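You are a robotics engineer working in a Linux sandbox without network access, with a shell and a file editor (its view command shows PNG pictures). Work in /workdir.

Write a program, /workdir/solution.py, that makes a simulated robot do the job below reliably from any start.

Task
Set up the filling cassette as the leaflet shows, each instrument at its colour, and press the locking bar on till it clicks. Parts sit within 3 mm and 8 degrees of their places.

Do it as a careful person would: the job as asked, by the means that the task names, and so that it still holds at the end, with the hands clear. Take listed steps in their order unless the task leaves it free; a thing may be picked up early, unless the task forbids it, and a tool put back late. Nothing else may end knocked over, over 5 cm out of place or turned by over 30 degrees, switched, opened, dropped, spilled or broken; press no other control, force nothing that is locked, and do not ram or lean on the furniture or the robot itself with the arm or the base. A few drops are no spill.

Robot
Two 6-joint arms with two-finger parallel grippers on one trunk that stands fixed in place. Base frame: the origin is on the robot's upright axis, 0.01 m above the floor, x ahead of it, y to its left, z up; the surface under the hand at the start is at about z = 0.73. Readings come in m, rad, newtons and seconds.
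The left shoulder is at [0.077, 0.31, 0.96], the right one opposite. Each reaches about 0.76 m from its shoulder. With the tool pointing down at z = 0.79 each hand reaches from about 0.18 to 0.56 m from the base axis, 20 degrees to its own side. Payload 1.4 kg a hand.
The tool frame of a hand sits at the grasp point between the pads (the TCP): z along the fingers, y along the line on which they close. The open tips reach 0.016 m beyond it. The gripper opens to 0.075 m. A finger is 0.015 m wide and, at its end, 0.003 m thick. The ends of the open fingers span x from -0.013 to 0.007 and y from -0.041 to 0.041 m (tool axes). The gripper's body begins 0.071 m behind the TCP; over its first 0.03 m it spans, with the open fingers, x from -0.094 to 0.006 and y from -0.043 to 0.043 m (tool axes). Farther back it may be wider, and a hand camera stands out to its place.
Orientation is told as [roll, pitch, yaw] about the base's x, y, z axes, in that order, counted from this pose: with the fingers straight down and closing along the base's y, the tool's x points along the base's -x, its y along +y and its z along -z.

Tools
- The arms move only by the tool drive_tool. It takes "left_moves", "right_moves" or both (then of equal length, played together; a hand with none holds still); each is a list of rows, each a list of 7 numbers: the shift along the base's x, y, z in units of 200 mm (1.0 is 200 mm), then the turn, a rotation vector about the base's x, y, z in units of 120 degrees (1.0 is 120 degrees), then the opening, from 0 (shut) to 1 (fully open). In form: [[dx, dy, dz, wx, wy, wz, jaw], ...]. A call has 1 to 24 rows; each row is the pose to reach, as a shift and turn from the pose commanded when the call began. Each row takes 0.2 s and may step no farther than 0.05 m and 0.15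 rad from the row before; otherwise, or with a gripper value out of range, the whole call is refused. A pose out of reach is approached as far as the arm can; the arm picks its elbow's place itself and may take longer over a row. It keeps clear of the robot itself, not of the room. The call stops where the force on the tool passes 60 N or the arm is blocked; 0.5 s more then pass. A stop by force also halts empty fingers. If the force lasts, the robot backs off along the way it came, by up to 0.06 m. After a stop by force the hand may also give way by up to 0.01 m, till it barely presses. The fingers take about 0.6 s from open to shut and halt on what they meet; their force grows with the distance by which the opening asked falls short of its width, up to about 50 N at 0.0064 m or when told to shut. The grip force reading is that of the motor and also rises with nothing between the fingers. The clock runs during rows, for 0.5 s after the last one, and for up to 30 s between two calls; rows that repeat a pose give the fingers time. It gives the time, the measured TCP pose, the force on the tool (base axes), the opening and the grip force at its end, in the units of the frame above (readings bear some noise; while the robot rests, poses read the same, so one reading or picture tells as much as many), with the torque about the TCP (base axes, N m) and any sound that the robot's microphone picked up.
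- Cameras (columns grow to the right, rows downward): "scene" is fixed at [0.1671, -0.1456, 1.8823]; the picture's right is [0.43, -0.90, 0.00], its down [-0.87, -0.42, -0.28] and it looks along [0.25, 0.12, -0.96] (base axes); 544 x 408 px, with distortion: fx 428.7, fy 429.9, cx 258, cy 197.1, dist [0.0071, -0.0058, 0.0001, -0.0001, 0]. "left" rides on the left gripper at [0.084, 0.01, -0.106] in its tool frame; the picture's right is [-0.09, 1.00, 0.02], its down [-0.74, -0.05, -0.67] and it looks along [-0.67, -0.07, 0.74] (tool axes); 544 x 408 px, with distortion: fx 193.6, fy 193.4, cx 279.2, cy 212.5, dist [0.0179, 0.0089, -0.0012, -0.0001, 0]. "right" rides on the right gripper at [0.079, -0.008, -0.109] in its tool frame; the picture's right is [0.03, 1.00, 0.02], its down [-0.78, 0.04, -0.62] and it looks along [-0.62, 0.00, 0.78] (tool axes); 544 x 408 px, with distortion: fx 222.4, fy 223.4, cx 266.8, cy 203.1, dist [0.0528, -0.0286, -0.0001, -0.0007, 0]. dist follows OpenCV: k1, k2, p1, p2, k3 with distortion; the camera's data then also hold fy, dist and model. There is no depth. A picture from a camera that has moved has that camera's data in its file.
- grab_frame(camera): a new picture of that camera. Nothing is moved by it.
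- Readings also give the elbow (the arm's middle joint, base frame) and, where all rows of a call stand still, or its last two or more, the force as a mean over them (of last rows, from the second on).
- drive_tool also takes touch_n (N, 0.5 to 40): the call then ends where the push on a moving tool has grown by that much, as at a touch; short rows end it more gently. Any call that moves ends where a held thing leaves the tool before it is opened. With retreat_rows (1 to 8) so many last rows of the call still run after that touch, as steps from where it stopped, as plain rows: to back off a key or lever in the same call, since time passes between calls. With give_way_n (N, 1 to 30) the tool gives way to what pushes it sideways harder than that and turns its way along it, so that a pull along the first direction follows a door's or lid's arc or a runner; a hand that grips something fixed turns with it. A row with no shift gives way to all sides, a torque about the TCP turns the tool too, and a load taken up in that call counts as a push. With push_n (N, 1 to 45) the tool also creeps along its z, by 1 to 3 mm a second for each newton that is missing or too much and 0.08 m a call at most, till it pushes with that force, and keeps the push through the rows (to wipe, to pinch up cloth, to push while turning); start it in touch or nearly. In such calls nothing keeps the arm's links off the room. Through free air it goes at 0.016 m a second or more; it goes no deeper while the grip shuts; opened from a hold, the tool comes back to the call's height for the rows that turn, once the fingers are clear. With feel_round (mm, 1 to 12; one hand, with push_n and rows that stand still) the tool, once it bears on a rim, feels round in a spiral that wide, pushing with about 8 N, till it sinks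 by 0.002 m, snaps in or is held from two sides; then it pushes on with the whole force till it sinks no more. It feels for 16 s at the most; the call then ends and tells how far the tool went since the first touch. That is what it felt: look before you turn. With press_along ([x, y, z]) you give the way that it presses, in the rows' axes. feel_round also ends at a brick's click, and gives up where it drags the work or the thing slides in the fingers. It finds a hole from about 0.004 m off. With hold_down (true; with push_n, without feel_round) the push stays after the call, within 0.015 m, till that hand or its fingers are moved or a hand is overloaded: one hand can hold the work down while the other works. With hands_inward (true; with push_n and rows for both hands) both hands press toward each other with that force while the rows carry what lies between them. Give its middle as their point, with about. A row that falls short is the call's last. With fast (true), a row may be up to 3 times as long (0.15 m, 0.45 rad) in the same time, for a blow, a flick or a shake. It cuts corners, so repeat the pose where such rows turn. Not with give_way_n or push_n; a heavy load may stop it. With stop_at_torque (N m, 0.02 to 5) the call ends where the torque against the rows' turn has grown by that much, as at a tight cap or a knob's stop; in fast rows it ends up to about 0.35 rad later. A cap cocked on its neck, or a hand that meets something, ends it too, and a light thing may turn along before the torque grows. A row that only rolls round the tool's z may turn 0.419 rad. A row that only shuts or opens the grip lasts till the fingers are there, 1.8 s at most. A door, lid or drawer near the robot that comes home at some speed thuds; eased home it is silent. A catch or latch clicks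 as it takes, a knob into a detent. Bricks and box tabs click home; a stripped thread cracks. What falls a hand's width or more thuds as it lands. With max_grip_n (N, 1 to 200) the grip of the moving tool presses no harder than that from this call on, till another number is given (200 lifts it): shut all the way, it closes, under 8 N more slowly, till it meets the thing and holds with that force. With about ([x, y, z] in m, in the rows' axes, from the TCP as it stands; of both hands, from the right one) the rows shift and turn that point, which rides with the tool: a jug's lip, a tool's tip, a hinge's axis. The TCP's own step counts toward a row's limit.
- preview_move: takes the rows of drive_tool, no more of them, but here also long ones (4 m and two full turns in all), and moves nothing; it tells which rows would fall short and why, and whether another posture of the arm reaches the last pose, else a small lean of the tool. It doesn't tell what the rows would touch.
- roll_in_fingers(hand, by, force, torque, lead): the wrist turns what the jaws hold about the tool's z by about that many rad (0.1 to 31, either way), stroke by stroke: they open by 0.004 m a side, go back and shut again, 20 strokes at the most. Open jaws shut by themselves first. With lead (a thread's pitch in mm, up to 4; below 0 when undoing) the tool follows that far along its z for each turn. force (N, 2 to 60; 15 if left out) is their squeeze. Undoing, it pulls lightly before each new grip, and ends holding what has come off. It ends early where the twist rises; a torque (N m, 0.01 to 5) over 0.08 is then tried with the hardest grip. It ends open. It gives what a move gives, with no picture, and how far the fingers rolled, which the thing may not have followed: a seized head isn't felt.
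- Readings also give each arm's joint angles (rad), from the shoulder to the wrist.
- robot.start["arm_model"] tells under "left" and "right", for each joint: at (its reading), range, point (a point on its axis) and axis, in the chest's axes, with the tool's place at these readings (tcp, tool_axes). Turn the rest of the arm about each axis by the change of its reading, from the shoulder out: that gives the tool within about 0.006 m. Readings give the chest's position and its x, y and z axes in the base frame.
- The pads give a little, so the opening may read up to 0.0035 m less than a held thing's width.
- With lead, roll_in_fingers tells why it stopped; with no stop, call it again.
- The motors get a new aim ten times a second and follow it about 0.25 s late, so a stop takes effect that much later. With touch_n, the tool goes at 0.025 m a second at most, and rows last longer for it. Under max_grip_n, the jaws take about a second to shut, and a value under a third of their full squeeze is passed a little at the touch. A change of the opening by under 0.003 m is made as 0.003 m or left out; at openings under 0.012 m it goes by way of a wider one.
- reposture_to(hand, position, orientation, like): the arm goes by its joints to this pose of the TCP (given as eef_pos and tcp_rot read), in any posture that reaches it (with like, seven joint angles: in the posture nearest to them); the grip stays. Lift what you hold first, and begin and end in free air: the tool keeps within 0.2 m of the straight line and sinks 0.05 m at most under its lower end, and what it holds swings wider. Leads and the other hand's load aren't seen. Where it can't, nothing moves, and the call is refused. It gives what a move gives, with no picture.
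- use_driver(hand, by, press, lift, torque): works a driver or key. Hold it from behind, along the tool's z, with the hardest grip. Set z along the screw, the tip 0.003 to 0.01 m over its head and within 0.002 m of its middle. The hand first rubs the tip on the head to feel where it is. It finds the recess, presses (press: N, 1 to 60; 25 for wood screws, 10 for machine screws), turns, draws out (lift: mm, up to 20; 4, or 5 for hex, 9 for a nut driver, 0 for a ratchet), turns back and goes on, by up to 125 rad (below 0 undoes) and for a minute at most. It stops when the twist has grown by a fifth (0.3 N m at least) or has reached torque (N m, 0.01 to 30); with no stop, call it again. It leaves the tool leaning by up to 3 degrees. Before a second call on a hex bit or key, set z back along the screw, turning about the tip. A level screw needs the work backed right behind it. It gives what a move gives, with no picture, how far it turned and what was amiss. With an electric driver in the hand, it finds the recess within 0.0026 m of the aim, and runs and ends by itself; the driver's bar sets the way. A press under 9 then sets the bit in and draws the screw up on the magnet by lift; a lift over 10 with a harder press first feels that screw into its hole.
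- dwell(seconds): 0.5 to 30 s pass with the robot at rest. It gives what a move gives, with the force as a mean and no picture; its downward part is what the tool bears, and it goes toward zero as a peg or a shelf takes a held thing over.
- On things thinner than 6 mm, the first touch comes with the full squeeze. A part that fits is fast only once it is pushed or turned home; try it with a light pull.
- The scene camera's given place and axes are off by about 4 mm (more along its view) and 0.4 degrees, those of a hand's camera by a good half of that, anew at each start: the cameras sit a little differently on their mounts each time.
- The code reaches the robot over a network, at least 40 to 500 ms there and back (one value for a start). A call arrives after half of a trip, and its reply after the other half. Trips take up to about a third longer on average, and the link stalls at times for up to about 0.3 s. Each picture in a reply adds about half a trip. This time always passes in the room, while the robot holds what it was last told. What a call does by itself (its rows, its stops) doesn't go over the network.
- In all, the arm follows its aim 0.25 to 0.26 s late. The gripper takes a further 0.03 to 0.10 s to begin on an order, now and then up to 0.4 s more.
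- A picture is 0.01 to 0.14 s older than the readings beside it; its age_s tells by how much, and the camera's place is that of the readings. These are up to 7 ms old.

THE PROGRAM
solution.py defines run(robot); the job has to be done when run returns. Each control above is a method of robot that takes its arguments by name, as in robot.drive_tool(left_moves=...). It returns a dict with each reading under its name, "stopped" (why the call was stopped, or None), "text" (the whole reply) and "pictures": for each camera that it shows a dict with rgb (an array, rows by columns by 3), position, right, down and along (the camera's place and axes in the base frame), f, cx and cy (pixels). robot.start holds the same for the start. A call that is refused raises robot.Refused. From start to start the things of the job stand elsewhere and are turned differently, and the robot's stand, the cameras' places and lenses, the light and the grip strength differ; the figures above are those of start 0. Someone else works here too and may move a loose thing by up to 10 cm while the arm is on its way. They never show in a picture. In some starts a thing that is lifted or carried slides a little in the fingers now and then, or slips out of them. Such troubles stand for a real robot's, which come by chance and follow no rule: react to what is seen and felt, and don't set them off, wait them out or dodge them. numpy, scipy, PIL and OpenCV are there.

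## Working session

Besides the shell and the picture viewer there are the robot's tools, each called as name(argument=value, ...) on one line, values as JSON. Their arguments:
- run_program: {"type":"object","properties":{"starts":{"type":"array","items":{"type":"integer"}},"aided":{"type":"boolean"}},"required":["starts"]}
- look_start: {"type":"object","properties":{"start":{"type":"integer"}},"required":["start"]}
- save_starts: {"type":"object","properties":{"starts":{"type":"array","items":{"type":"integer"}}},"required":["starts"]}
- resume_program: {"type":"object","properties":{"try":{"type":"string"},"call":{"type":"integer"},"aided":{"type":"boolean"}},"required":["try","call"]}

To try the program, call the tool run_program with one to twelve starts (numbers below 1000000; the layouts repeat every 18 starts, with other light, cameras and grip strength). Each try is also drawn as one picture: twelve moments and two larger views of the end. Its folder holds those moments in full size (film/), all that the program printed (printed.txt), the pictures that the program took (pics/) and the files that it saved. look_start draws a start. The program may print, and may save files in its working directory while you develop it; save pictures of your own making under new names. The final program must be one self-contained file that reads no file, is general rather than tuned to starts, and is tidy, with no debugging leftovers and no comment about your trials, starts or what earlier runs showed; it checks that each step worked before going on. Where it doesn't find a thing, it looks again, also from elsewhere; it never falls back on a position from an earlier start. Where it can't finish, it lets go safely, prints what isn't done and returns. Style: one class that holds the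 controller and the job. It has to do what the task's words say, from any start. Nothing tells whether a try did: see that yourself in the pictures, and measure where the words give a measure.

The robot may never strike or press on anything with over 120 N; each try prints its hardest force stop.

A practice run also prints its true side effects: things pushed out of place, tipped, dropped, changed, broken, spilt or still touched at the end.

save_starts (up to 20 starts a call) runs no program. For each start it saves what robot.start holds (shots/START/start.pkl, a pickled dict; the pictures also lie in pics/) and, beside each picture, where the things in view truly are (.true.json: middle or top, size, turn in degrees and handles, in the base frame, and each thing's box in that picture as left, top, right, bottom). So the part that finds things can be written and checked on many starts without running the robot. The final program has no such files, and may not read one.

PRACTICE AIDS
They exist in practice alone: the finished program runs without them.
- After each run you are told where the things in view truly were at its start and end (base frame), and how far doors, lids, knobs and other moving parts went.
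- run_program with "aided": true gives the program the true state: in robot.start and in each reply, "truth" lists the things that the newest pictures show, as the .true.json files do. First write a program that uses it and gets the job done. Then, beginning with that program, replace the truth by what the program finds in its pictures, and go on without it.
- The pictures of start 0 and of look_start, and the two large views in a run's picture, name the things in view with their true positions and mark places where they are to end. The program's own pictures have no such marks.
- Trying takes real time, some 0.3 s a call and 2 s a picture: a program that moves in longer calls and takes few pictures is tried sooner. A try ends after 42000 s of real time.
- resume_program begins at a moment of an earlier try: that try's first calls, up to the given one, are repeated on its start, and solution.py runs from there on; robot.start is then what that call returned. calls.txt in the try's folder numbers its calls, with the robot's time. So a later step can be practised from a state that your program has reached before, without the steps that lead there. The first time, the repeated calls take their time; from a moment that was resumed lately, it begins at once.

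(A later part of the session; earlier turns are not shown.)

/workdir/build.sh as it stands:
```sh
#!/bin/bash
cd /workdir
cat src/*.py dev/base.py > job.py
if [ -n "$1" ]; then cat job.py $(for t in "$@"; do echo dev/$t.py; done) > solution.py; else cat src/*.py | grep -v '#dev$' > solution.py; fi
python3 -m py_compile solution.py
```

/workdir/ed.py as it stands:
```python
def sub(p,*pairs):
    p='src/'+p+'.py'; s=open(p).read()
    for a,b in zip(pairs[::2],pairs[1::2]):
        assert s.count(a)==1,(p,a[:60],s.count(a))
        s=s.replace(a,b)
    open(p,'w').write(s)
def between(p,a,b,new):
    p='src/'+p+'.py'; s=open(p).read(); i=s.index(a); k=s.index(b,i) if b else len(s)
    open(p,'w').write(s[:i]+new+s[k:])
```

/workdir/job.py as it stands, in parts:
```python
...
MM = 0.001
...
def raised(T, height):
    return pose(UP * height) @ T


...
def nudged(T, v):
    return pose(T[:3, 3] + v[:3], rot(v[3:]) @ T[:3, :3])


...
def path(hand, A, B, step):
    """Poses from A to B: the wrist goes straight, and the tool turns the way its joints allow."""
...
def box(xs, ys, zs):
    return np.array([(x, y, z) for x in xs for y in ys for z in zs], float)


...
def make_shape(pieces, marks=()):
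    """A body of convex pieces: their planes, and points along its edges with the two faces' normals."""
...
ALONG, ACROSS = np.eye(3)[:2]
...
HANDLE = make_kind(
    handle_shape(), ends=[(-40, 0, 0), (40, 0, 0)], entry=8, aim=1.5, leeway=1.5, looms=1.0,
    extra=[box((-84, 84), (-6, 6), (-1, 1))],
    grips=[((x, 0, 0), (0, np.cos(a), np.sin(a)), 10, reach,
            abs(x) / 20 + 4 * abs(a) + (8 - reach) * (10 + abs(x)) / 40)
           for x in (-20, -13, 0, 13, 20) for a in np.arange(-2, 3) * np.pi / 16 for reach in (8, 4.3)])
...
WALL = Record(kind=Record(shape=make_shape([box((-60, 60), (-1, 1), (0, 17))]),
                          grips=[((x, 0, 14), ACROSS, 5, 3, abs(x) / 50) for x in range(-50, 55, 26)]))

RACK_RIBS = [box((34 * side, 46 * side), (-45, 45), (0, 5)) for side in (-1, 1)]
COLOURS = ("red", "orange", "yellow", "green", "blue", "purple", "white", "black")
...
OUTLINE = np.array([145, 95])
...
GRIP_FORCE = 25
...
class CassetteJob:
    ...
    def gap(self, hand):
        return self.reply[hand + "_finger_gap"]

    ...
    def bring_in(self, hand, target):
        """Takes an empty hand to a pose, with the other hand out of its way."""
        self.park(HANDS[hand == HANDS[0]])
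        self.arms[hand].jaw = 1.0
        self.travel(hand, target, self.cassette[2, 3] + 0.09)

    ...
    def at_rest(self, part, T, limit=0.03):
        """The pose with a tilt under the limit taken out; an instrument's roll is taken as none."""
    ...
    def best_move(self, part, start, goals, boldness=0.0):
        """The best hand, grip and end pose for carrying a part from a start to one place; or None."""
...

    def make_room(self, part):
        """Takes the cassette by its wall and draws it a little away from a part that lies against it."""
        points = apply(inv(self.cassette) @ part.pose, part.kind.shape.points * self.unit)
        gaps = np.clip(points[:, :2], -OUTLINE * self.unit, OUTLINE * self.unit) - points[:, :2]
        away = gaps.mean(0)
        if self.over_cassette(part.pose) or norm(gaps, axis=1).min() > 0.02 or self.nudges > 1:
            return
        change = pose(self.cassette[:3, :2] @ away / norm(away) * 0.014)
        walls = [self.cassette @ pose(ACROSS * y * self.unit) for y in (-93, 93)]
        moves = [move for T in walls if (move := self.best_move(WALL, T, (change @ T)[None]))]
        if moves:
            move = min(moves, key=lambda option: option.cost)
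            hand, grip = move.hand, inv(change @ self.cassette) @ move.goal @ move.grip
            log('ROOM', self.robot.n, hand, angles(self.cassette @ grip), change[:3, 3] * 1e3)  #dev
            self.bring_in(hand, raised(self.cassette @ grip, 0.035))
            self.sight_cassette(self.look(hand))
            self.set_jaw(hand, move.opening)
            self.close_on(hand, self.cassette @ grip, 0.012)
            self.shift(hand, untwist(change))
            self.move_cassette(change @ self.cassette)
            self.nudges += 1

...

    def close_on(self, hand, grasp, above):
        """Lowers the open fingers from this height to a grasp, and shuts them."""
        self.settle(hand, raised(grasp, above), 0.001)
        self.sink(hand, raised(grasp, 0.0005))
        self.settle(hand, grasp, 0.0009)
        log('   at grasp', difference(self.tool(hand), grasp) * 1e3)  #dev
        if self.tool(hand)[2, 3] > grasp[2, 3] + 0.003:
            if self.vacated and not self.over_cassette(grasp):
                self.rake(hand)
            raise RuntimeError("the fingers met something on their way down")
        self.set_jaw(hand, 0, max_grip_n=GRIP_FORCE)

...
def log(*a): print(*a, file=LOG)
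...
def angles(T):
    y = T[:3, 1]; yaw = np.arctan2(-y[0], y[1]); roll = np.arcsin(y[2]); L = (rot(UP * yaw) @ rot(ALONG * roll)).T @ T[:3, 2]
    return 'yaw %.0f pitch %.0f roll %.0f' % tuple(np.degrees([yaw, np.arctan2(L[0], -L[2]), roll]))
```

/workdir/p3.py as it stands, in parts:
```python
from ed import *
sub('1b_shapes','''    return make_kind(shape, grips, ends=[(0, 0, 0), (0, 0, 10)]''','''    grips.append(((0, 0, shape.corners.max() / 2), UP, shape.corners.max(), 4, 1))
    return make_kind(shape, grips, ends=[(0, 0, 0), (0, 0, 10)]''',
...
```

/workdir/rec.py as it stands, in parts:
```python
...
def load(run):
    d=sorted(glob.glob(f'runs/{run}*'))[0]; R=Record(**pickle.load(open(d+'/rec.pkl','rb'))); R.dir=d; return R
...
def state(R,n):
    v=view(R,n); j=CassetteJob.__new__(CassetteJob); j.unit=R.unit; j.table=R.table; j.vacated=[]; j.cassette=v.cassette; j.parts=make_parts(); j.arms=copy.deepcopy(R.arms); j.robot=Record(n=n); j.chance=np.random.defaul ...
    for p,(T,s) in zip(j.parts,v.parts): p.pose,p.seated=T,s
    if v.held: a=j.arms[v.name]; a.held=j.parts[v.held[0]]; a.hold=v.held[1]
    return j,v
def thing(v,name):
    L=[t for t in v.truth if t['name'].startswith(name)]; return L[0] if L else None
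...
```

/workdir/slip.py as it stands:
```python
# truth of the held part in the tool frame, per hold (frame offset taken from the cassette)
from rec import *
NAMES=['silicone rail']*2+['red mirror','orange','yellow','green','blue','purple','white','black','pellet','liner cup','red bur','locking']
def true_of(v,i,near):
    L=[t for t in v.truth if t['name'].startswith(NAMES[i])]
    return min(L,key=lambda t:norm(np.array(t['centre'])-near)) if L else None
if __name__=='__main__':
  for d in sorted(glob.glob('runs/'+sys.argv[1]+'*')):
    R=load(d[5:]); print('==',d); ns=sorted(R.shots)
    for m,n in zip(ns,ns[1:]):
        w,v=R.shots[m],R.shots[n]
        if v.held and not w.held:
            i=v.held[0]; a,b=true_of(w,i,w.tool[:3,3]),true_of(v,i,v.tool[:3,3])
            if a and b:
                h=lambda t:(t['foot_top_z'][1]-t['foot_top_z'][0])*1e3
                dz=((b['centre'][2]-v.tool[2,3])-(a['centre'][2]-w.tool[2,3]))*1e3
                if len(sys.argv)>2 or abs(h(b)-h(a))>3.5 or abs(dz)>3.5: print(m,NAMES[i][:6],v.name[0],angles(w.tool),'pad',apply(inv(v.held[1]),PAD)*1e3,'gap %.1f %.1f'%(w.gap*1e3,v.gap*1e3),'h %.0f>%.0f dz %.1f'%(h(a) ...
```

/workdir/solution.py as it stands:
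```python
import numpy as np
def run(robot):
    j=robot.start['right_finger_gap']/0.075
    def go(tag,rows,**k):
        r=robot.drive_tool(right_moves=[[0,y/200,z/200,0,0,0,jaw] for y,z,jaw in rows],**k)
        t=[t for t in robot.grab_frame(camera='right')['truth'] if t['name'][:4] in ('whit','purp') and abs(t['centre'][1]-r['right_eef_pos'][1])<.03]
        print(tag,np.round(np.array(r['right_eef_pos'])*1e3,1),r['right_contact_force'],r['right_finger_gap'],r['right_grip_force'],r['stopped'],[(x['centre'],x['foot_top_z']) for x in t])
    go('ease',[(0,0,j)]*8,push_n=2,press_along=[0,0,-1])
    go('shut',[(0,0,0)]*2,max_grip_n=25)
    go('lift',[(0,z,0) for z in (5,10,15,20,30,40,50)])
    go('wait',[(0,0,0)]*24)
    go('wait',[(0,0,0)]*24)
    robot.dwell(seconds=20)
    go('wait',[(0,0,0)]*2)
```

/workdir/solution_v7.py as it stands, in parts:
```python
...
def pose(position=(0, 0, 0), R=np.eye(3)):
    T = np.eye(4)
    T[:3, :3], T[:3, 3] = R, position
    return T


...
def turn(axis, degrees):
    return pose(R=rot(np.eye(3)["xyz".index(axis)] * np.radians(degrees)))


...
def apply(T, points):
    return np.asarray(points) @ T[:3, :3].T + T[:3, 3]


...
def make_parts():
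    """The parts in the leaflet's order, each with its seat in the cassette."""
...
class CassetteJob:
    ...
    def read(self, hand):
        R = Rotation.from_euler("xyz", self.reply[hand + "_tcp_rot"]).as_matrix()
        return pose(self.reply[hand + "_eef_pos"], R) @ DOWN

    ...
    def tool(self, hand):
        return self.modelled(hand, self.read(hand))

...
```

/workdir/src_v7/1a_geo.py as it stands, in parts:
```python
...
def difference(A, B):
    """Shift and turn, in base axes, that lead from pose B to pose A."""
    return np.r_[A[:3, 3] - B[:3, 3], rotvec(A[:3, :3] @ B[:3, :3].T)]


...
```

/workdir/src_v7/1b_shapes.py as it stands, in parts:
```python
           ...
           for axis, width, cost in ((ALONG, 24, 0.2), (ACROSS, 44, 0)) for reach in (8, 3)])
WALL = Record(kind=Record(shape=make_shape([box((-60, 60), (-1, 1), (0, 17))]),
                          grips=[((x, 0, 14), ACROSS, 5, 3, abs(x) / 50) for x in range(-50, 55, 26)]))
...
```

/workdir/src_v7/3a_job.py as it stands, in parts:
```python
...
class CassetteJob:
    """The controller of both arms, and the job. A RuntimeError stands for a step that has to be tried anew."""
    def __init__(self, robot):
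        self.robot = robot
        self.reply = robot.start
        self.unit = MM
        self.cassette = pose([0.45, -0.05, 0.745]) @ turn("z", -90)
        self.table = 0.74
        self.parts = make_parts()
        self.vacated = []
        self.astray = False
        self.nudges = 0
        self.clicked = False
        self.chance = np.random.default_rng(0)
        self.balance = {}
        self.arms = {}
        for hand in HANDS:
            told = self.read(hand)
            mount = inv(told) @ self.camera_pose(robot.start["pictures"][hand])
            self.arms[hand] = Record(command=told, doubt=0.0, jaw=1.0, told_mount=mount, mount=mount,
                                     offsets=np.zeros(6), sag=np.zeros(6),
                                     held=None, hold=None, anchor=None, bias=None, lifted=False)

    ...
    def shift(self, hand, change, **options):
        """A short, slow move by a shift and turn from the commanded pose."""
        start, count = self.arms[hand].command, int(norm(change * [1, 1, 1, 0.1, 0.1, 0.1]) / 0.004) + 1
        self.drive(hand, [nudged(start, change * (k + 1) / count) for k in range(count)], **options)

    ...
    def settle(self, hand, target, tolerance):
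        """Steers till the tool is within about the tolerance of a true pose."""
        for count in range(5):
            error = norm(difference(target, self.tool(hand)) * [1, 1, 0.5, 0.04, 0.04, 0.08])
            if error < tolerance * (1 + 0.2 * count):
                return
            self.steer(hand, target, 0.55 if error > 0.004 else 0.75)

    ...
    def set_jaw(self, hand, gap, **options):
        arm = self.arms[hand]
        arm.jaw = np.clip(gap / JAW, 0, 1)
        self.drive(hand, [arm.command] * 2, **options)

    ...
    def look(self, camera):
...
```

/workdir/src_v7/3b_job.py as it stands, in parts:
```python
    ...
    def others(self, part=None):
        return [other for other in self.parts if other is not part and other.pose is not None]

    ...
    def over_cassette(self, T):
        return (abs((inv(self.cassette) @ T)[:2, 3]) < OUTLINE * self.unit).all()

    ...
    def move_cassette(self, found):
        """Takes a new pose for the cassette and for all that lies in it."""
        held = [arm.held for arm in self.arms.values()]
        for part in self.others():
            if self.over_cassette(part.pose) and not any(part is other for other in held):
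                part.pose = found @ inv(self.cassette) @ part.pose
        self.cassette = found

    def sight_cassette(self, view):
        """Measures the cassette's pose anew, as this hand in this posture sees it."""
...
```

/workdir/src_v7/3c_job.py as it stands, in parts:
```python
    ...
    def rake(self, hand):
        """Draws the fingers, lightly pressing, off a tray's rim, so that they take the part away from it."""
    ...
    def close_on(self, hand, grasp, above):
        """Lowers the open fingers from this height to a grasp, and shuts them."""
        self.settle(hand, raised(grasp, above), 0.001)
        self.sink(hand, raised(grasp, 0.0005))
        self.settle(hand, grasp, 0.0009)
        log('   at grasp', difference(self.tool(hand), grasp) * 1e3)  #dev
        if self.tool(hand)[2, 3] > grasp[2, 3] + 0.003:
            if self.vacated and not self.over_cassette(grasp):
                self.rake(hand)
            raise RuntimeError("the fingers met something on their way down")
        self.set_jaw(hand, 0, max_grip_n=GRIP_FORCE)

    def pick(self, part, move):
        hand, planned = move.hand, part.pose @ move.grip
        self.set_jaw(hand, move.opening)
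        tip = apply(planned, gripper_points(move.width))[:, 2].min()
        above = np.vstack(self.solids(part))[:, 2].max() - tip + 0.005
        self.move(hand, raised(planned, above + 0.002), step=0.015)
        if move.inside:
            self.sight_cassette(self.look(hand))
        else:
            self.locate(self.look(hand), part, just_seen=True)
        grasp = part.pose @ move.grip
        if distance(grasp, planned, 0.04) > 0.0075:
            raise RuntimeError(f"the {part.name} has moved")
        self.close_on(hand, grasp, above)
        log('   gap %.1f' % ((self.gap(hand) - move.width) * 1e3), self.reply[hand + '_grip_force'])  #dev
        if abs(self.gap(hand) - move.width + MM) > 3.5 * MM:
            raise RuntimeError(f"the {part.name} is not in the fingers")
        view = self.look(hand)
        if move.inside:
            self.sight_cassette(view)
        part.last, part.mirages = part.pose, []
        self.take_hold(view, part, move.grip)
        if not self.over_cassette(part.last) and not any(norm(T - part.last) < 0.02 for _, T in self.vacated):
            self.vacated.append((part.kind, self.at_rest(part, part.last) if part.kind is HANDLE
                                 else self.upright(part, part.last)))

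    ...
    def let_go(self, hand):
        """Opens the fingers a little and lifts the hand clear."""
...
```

resume_program(try="022_start27", call=353, aided=true)

```text
start 27: the program ran to its end; ended at 683 s after 13 calls; force stops 0; side effects: none; picture: runs/024_start27/film.png
truly, at the start (base frame, m): filling cassette middle [0.494, -0.132, 0.753], turned -95.0 degrees; silicone rail middle [0.435, -0.427, 0.752], turned 90.0 degrees; silicone rail middle [0.49, -0.421, 0.752], turned 87.0 degrees; red mirror middle [0.498, 0.126, 0.756], turned -87.0 degrees; orange explorer middle [0.492, 0.266, 0.756], turned -87.0 degrees; yellow pocket probe middle [0.502, 0.07, 0.756], turned -87.0 degrees; green excavator middle [0.495, 0.21, 0.756], turned -87.0 degrees; blue plugger middle [0.496, 0.182, 0.756], turned -87.0 degrees; purple burnisher middle [0.5, 0.098, 0.756], turned -87.0 degrees; white liner applicator middle [0.493, 0.237, 0.756], turned -87.0 degrees; black composite paddle middle [0.498, 0.153, 0.756], turned -87.0 degrees; red bur stand middle [0.594, -0.361, 0.761], turned 99.0 degrees; liner cup middle [0.596, -0.449, 0.756], turned 13.0 degrees; pellet holder middle [0.57, -0.399, 0.759], turned 164.0 degrees; locking bar middle [0.523, -0.413, 0.752], turned -95.0 degrees; cream fittings tray middle [0.516, -0.423, 0.742], turned -93.0 degrees
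truly, at the end (base frame, m): filling cassette middle [0.494, -0.132, 0.753], turned -95.0 degrees; silicone rail middle [0.458, -0.105, 0.752], turned 85.0 degrees; silicone rail middle [0.535, -0.113, 0.752], turned 85.0 degrees; red mirror middle [0.503, -0.021, 0.756], turned -95.0 degrees; orange explorer middle [0.503, -0.046, 0.756], turned 84.0 degrees; yellow pocket probe middle [0.5, -0.071, 0.756], turned -95.0 degrees; green excavator middle [0.497, -0.096, 0.756], turned -95.0 degrees; blue plugger middle [0.495, -0.122, 0.756], turned -95.0 degrees; purple burnisher middle [0.492, -0.147, 0.756], turned -95.0 degrees; white liner applicator middle [0.492, 0.037, 0.741], turned -90.0 degrees; black composite paddle middle [0.498, 0.153, 0.756], turned -87.0 degrees; pellet holder middle [0.57, -0.399, 0.759], turned 164.0 degrees; locking bar middle [0.523, -0.413, 0.752], turned -95.0 degrees; grey drying tray middle [0.497, 0.167, 0.749], turned -87.0 degrees; cassette leaflet middle [0.785, -0.106, 0.869], turned -90.0 degrees
ease [488.4  43.8 767.3] [1.1, 2.0, 6.8] 0.0159 0.0 None [([0.492, 0.037, 0.741], [0.734, 0.747])]
shut [488.9  46.4 766.4] [5.0, 5.6, 3.8] 0.0 0.1 None [([0.492, 0.037, 0.741], [0.735, 0.747])]
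lift [485.9  45.  811.1] [0.5, -0.2, -2.3] 0.0 0.1 None [([0.492, 0.037, 0.741], [0.735, 0.747])]
wait [485.9  45.  811. ] [0.3, 1.2, -2.7] 0.0 0.0 None [([0.492, 0.037, 0.741], [0.735, 0.747])]
wait [485.9  45.  811. ] [0.5, -0.1, -1.6] 0.0 0.0 None [([0.492, 0.037, 0.741], [0.735, 0.747])]
wait [485.9  45.  811.1] [-0.4, 0.8, -2.3] 0.0 0.0 None [([0.492, 0.037, 0.741], [0.735, 0.747])]
```

resume_program(try="022_start34", call=292, aided=true)

```text
start 34: the program ran to its end; ended at 555 s after 13 calls; force stops 0; side effects: none; picture: runs/025_start34/film.png
truly, at the start (base frame, m): filling cassette middle [0.393, -0.106, 0.753], turned -88.0 degrees; silicone rail middle [0.305, -0.424, 0.751], turned 91.0 degrees; silicone rail middle [0.347, -0.399, 0.751], turned 93.0 degrees; red mirror middle [0.378, 0.154, 0.756], turned -91.0 degrees; orange explorer middle [0.382, 0.275, 0.756], turned 89.0 degrees; yellow pocket probe middle [0.377, 0.093, 0.756], turned -91.0 degrees; green excavator middle [0.382, 0.306, 0.756], turned -91.0 degrees; blue plugger middle [0.38, 0.215, 0.756], turned -91.0 degrees; purple burnisher middle [0.378, 0.123, 0.756], turned -91.0 degrees; white liner applicator middle [0.381, 0.246, 0.756], turned 89.0 degrees; black composite paddle middle [0.379, 0.184, 0.756], turned -91.0 degrees; red bur stand middle [0.441, -0.352, 0.76], turned 92.0 degrees; liner cup middle [0.458, -0.422, 0.755], turned -148.0 degrees; pellet holder middle [0.448, -0.476, 0.758], turned 180.0 degrees; locking bar middle [0.396, -0.433, 0.751], turned 94.0 degrees; grey drying tray middle [0.38, 0.199, 0.748], turned -91.0 degrees
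truly, at the end (base frame, m): filling cassette middle [0.393, -0.106, 0.753], turned -88.0 degrees; silicone rail middle [0.35, -0.082, 0.751], turned 92.0 degrees; silicone rail middle [0.435, -0.079, 0.751], turned 92.0 degrees; red mirror middle [0.389, 0.016, 0.756], turned -88.0 degrees; orange explorer middle [0.389, -0.012, 0.756], turned -88.0 degrees; yellow pocket probe middle [0.39, -0.039, 0.756], turned -88.0 degrees; green excavator middle [0.39, -0.068, 0.756], turned -88.0 degrees; blue plugger middle [0.393, -0.094, 0.756], turned -88.0 degrees; purple burnisher middle [0.382, 0.059, 0.739], turned -92.0 degrees; white liner applicator middle [0.381, 0.246, 0.756], turned 89.0 degrees; black composite paddle middle [0.379, 0.184, 0.756], turned -91.0 degrees; red bur stand middle [0.441, -0.352, 0.76], turned 92.0 degrees; liner cup middle [0.458, -0.422, 0.755], turned -148.0 degrees; pellet holder middle [0.448, -0.476, 0.758], turned 180.0 degrees; locking bar middle [0.396, -0.433, 0.751], turned 94.0 degrees; grey drying tray middle [0.38, 0.2, 0.748], turned -91.0 degrees
ease [358.8  58.2 763.3] [0.7, 3.3, 5.8] 0.0173 0.1 None [([0.382, 0.06, 0.74], [0.732, 0.747])]
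shut [360.1  62.2 762.1] [-3.1, -4.7, 0.0] 0.0 27.3 None [([0.382, 0.06, 0.739], [0.732, 0.747])]
lift [360.3  60.6 809.6] [3.4, 3.3, -2.7] 0.0 27.3 None [([0.382, 0.059, 0.739], [0.732, 0.747])]
wait [360.4  60.6 809.6] [1.3, 0.7, -2.2] 0.0 27.2 None [([0.382, 0.059, 0.739], [0.732, 0.747])]
wait [360.4  60.6 809.6] [1.4, 1.5, -2.7] 0.0 27.8 None [([0.382, 0.059, 0.739], [0.732, 0.747])]
wait [360.4  60.6 809.7] [1.5, 1.2, -1.5] 0.0 27.1 None [([0.382, 0.059, 0.739], [0.732, 0.747])]
```

```bash
cd /workdir && cp solution_v7.py solution.py; export OMP_NUM_THREADS=1; grep -A9 "def rake" src_v5/3c_job.py; cat > blocked.py <<'E'
from slip import *
import re
for d in sorted(sum([glob.glob('runs/%s*'%r) for r in sys.argv[1:]],[])):
    L=open(d+'/log.txt').read().splitlines()
    if not any('met something' in l for l in L): continue
    R=load(d[5:]); P=make_parts(); name=None
    for l in L:
        if l.startswith('PLAN'): name=l
        if 'at grasp' in l: g=l
        if 'met something' in l and l.startswith('SETBACK'):
            n=int(l.split()[1]); i=[k for k,p in enumerate(P) if p.name in name][0]; m=max(k for k in R.shots if k<n); v=R.shots[m]; t=true_of(v,i,v.tool[:3,3])
            tr=[thing(R.shots[k],'grey' if 2<=i<10 else 'cream') for k in sorted(R.shots) if k<=m]; tr=[x for x in tr if x][-1]; c=thing(v,'filling')
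            if not t: print(d[5:],n,'?'); continue
            e=apply(inv(pose(tr['centre'])@turn('z',tr['yaw'])),t['centre']); ec=apply(inv(pose(c['centre'])@turn('z',c['yaw'])),t['centre']) if c else np.zeros(3)
            print(d[5:],n,P[i].name[:6],'outside tray',(abs(e)-np.array(tr['size'])/2)[:2]*1e3,'cassette',(abs(ec)-np.array(c['size'])/2)[:2]*1e3 if c else '','z %.0f'%((t['centre'][2]-tr['foot_top_z'][0])*1e3),'yaw',(t['yaw']-tr['yaw'])%180,g.split('[')[1].split()[2])
E
python3 blocked.py 013 014 016 017 018 019 020 021 022
```

```text
018_start19 268 green  outside tray [ 17.3 -87.7] cassette [ 12.  -91.5] z 5 yaw 179.0 14.1
018_start22 434 liner  outside tray [-99.4 -54.4] cassette [122.6  17. ] z 20 yaw 66.0 10.6
018_start24 389 white  outside tray [   9.  -102.1] cassette [ 27.1 -92.7] z 6 yaw 2.0 5.9
018_start24 405 white  outside tray [   9.  -102.1] cassette [ 27.1 -92.7] z 6 yaw 2.0 6.6
018_start24 421 white  outside tray [   9.  -102.1] cassette [ 27.1 -92.7] z 6 yaw 2.0 6.4
018_start24 437 white  outside tray [   9.  -102.1] cassette [ 27.1 -92.7] z 6 yaw 2.0 6.3
018_start24 455 white  outside tray [   9.  -102.1] cassette [ 27.1 -92.7] z 6 yaw 2.0 6.5
018_start24 815 bur st outside tray [61.8 37.2] cassette [-36.6 -37.5] z 25 yaw 170.0 4.2
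018_start24 840 bur st outside tray [62.1 36.2] cassette [-36.8 -38.5] z 25 yaw 170.0 4.5
018_start24 859 bur st outside tray [63.2 32.4] cassette [-37.3 -42.4] z 25 yaw 170.0 3.8
020_start25 207 yellow outside tray [  8.8 -89.1] cassette [ 45.5 -48.7] z 5 yaw 179.0 5.1
020_start25 224 yellow outside tray [  8.8 -89.1] cassette [ 45.5 -48.7] z 5 yaw 179.0 5.9
020_start25 241 yellow outside tray [  8.8 -89.1] cassette [ 45.5 -48.7] z 5 yaw 179.0 5.5
020_start25 258 yellow outside tray [  8.8 -89.1] cassette [ 45.5 -48.7] z 5 yaw 179.0 6.1
020_start25 275 yellow outside tray [  8.8 -89.1] cassette [ 45.5 -48.7] z 5 yaw 179.0 3.7
020_start25 292 yellow outside tray [  8.8 -89.1] cassette [ 45.5 -48.7] z 5 yaw 179.0 5.4
020_start25 495 black  outside tray [ 43.1 -68. ] cassette [ 10.5 -68.5] z 5 yaw 171.0 4.1
020_start26 252 purple outside tray [   8.8 -104.3] cassette [ 29.5 -95.6] z 5 yaw 0.0 7.1
020_start26 272 purple outside tray [   9.8 -104.5] cassette [ 29.5 -95.6] z 5 yaw 0.0 7.1
020_start28 418 yellow outside tray [-22.8 -91.2] cassette [-109.2   85.4] z 21 yaw 179.0 12.
020_start38 259 yellow outside tray [ 10.8 -68.9] cassette [ 40.6 -68.4] z 4 yaw 175.0 6.5
021_start28 116 rail outside tray [ 58.2 -83.1] cassette [-102.7   47.1] z 27 yaw 37.0 7.5
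022_start27 354 white  outside tray [  8.6 -85.2] cassette [ 27.7 -75.3] z 5 yaw 177.0 6.4
022_start27 373 white  outside tray [  8.6 -85.2] cassette [ 27.7 -75.3] z 5 yaw 177.0 5.7
022_start27 392 white  outside tray [  8.6 -85.2] cassette [ 27.7 -75.3] z 5 yaw 177.0 5.9
022_start27 409 white  outside tray [  8.6 -85.2] cassette [ 27.7 -75.3] z 5 yaw 177.0 6.2
022_start27 426 white  outside tray [  8.6 -85.2] cassette [ 27.7 -75.3] z 5 yaw 177.0 6.
022_start27 445 white  outside tray [  8.6 -85.2] cassette [ 27.7 -75.3] z 5 yaw 177.0 6.3
022_start34 293 purple outside tray [   6.9 -101.1] cassette [ 13.3 -95.3] z 6 yaw 179.0 7.4
022_start34 316 purple outside tray [   7.9 -101.1] cassette [ 14.3 -95.3] z 6 yaw 179.0 7.2
022_start34 337 purple outside tray [   7.9 -101.1] cassette [ 14.3 -95.3] z 6 yaw 179.0 5.
022_start34 358 purple outside tray [   7.9 -101.1] cassette [ 15.3 -95.4] z 6 yaw 179.0 6.4
022_start34 380 purple outside tray [   7.9 -101.1] cassette [ 15.3 -95.4] z 6 yaw 179.0 6.6
022_start34 401 purple outside tray [   7.9 -101.1] cassette [ 15.3 -95.4] z 6 yaw 179.0 6.1
```

```bash
cd /workdir && export OMP_NUM_THREADS=1; python3 - <<'E'
from ed import *
sub('1b_shapes','''RACK_RIBS = [''','''RIB = Record(kind=Record(shape=make_shape([box((-46, 46), (-5, 5), (-16, 5))]),
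                         grips=[((x, 0, -2), (np.cos(a), 0, np.sin(a)), 20, 5, abs(a))
                                for x in (-40, 40) for a in (-0.3, -0.15, 0, 0.15, 0.3)]))
RACK_RIBS = [''','''for x in range(-50, 55, 26)]))

RIB''','''for x in range(-50, 55, 26)]))
RIB''')
between('3c_job','    def make_room(self, part):','    def close_on(','''    def reach_for(self, fixture, places, away):
        """Brings a hand over the best of these places for drawing a wall or a rib a little this way; gives the move."""
        change = pose(np.r_[away[:2], 0] / norm(away[:2]) * 0.014)
        moves = [move for T in places if (move := self.best_move(fixture, T, (change @ T)[None]))]
        if not moves or self.nudged.count(id(fixture)) > 1:
            raise RuntimeError("there is no room for the fingers")
        move = min(moves, key=lambda option: option.cost)
        move.change, move.grasp = change, inv(change) @ move.goal @ move.grip
        log('ROOM', self.robot.n, move.hand, fixture is RIB, angles(move.grasp), change[:3, 3] * 1e3)  #dev
        self.bring_in(move.hand, raised(move.grasp, 0.035))
        self.nudged.append(id(fixture))
        return move

''')
E
git diff --stat 2>/dev/null | tail -1; cat src/*.py dev/base.py > job.py; python3 - <<'E'
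from slip import *
seen=set()
for d in sorted(glob.glob('runs/01[2-9]*'))[::-1]:
    s=int(d.split('start')[1])%18
    if s in seen or not os.path.exists(d+'/rec.pkl'): continue
    R=load(d[5:]); ns=[n for n in sorted(R.shots) if all(T is not None for T,_ in R.shots[n].parts)]
    if not ns: continue
    seen.add(s); j,v=state(R,ns[0]); out=[]
    for i in (2,4,5):
        p=j.parts[i]; T=j.at_rest(p,p.pose); old=p.pose; p.pose=None
        m=j.best_move(RIB,T,(pose([0,.014,0])@T)[None]); p.pose=old
        out.append(m and '%s %s %.1f'%(m.hand[0],angles(T@m.grip),m.cost))
    print(s,out)
E
```

```text
5 ['l yaw -90 pitch 10 roll 0 1.8', 'l yaw -89 pitch 5 roll 0 1.7', 'l yaw 90 pitch 5 roll 0 0.2']
4 ['l yaw 82 pitch 10 roll -9 0.5', 'l yaw -98 pitch 5 roll 0 1.8', 'l yaw 82 pitch 5 roll 0 0.2']
3 ['l yaw -84 pitch 5 roll 0 1.7', 'l yaw -84 pitch 5 roll 0 0.2', 'l yaw -84 pitch 5 roll 0 0.3']
2 [None, 'l yaw -106 pitch 5 roll 0 1.8', 'l yaw 74 pitch 5 roll 0 0.2']
1 ['l yaw -78 pitch 5 roll 0 1.7', 'l yaw -78 pitch 5 roll 0 1.7', 'l yaw 102 pitch 5 roll 0 0.3']
0 ['l yaw -84 pitch 5 roll 0 1.7', 'r yaw 96 pitch 15 roll -9 0.6', 'l yaw -85 pitch 5 roll 0 0.3']
17 ['l yaw -93 pitch 5 roll 0 1.8', 'r yaw 88 pitch 30 roll 0 1.2', 'l yaw 87 pitch 5 roll 0 0.3']
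16 ['l yaw -90 pitch 5 roll 0 1.7', 'l yaw -90 pitch 5 roll 0 1.7', 'l yaw 90 pitch 5 roll 0 0.3']
15 ['l yaw -96 pitch 5 roll 0 3.2', 'l yaw -96 pitch 5 roll 0 0.2', 'l yaw 83 pitch 5 roll 0 0.3']
14 ['l yaw -83 pitch 5 roll 0 1.7', 'l yaw -83 pitch 5 roll 0 1.7', 'l yaw -83 pitch 15 roll 0 1.6']
10 [None, 'l yaw -88 pitch -10 roll 9 0.8', 'l yaw 93 pitch 5 roll 0 0.3']
6 ['l yaw -93 pitch 5 roll 0 1.8', 'l yaw -92 pitch 5 roll 0 1.8', 'l yaw 87 pitch 5 roll 0 0.2']
13 [None, 'l yaw -88 pitch 20 roll 0 1.6', 'l yaw -88 pitch 5 roll 0 0.3']
12 [None, 'r yaw 87 pitch 30 roll -9 1.7', 'l yaw 86 pitch 5 roll 0 0.3']
11 [None, 'l yaw -77 pitch 5 roll 0 1.7', 'l yaw -78 pitch 5 roll 0 0.2']
9 ['l yaw -87 pitch 5 roll 0 1.7', 'l yaw -87 pitch 5 roll 0 1.7', None]
8 ['l yaw -80 pitch 10 roll 0 0.2', 'l yaw -80 pitch 5 roll 0 0.2', 'l yaw -80 pitch 5 roll 0 0.3']
7 [None, 'l yaw -87 pitch 0 roll 0 0.3', 'l yaw 93 pitch 5 roll 0 0.2']
```

```bash
cd /workdir && export OMP_NUM_THREADS=1; python3 - <<'E'
from ed import *
between('1b_shapes','WALL = Record(','RACK_RIBS','''WALL = Record(name="cassette", kind=Record(
    shape=make_shape([box((-60, 60), (-1, 1), (0, 17))]),
    grips=[((x, 0, 14), ACROSS, 5, 3, abs(x) / 50) for x in range(-50, 55, 26)]))
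RIB = Record(name="drying tray", kind=Record(
    shape=make_shape([box((-46, 46), (-5, 5), (-16, 5))]),
    grips=[((x, y, -1), (np.cos(a), 0, np.sin(a)), 20, 5, abs(a) + abs(y) / 20)
           for x in (-40, 40) for y in (-6, 0, 6) for a in (-0.3, -0.15, 0, 0.15, 0.3)]))

RACK_OUTLINE = np.array([102, 26])
''')
sub('3a_job','self.nudges = 0','self.dragged = []')
between('3c_job','    def reach_for(','    def close_on(','''    def gaps(self, part, T, half):
        """The ways from a part's points to a level rectangle with these half sides."""
        points = apply(inv(T) @ part.pose, part.kind.shape.points * self.unit)[:, :2]
        return (np.clip(points, -half * self.unit, half * self.unit) - points) @ T[:3, :2].T

    def make_room(self, part):
        """Draws the cassette or the drying tray a little away from a part that lies against it."""
        empty = [T for kind, T in self.vacated if kind is HANDLE and T[2, 3] > self.table + 0.013]
        racked = [other for other in self.others(part) if other.kind is HANDLE and not self.over_cassette(other.pose)]
        options = [(WALL, self.gaps(part, self.cassette, OUTLINE))]
        options += [(RIB, self.gaps(part, T, RACK_OUTLINE)) for T in empty + [other.pose for other in racked]]
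        fixture, gaps = min(options, key=lambda option: norm(option[1].mean(0)))
        if self.over_cassette(part.pose) or norm(gaps, axis=1).min() > 0.02 or norm(gaps.mean(0)) < MM:
            return
        if fixture is WALL:
            walls = [self.cassette @ pose(ACROSS * y * self.unit) for y in (-93, 93)]
            change = self.drag(WALL, walls, gaps.mean(0))
            return self.move_cassette(change @ self.cassette)
        change = self.drag(RIB, empty, gaps.mean(0))
        self.vacated = [(kind, change @ T if kind is HANDLE else T) for kind, T in self.vacated]
        for other in racked:
            other.pose = change @ other.pose

    def drag(self, fixture, places, way):
        """Grips a wall or a rib at the best of these places, and draws it a little this way; gives the shift."""
        change = pose(way * [1, 1, 0] / norm(way[:2]) * 0.014)
        moves = [move for T in places if (move := self.best_move(fixture, T, (change @ T)[None]))]
        if not moves or self.dragged.count(fixture.name) > 1:
            return np.eye(4)
        move = min(moves, key=lambda option: option.cost)
        hand, grip = move.hand, inv(change @ self.cassette) @ move.goal @ move.grip
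        log('ROOM', self.robot.n, fixture.name, hand, angles(self.cassette @ grip), change[:3, 3] * 1e3)  #dev
        self.bring_in(hand, raised(self.cassette @ grip, 0.035))
        if fixture is WALL:
            self.sight_cassette(self.look(hand))
        self.set_jaw(hand, move.opening)
        if not self.close_on(hand, self.cassette @ grip, 0.016):
            return np.eye(4)
        self.dragged.append(fixture.name)
        start = self.tool(hand)
        self.settle(hand, change @ start, 0.003)
        log('  dragged', difference(self.tool(hand), start) * 1e3, self.gap(hand), self.reply[hand + '_contact_force']); self.look(hand)  #dev
        return pose((self.tool(hand) - start)[:3, 3] * [1, 1, 0])

''')
sub('3c_job','''        """Lowers the open fingers from this height to a grasp, and shuts them."""''','''        """Lowers the open fingers from this height to a grasp, and shuts them; tells whether they got there."""''',
'''        if self.tool(hand)[2, 3] > grasp[2, 3] + 0.003:
            if self.vacated and not self.over_cassette(grasp):
                self.rake(hand)
            raise RuntimeError("the fingers met something on their way down")
        self.set_jaw(hand, 0, max_grip_n=GRIP_FORCE)
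''','''        arrived = self.tool(hand)[2, 3] < grasp[2, 3] + 0.003
        if arrived:
            self.set_jaw(hand, 0, max_grip_n=GRIP_FORCE)
        return arrived
''','''        self.close_on(hand, grasp, above)
''','''        if not self.close_on(hand, grasp, above):
            self.let_go(hand)
            self.make_room(part)
            raise RuntimeError("the fingers met something on their way down")
''')
E
cat > dev/gap.py <<'E'
# development only: lets the instruments fall between the drying tray and the cassette
def carry(self, hand, goal, height):
    arm = self.arms[hand]; part = arm.held; i = next(i for i, p in enumerate(self.parts) if p is part)
    rng = np.random.default_rng(int(self.unit * 1e9) + i + SEED)
    if getattr(part, 'dropped', 0) or part.kind is not HANDLE or len(self.dragged) > 1: part.dropped = 1; return _carry(self, hand, goal, height)
    part.dropped = 1; drive = self.drive
    edge = min([T[1, 3] for k, T in self.vacated if k is HANDLE and T[2, 3] > self.table + .013] + [p.pose[1, 3] for p in self.others(part) if p.kind is HANDLE and not self.over_cassette(p.pose)])
    T = self.tool(hand); y = edge - rng.uniform(.028, .038) - part.pose[1, 3]
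    self.move(hand, raised(T, .025), raised(pose([0, y, 0]) @ T, .025)); self.set_jaw(hand, self.gap(hand) + .004); log('DROP', self.robot.n, part.name)
    arm.held = None; raise RuntimeError('dropped for a test')
class Enough(Exception): pass
_inst = CassetteJob.install
def install(self, part):
    if part.colour == 'blue': raise Enough
    _inst(self, part)
CassetteJob.carry, CassetteJob.install = carry, install
E
./build.sh full drop gap
```

```text
(no output)
```

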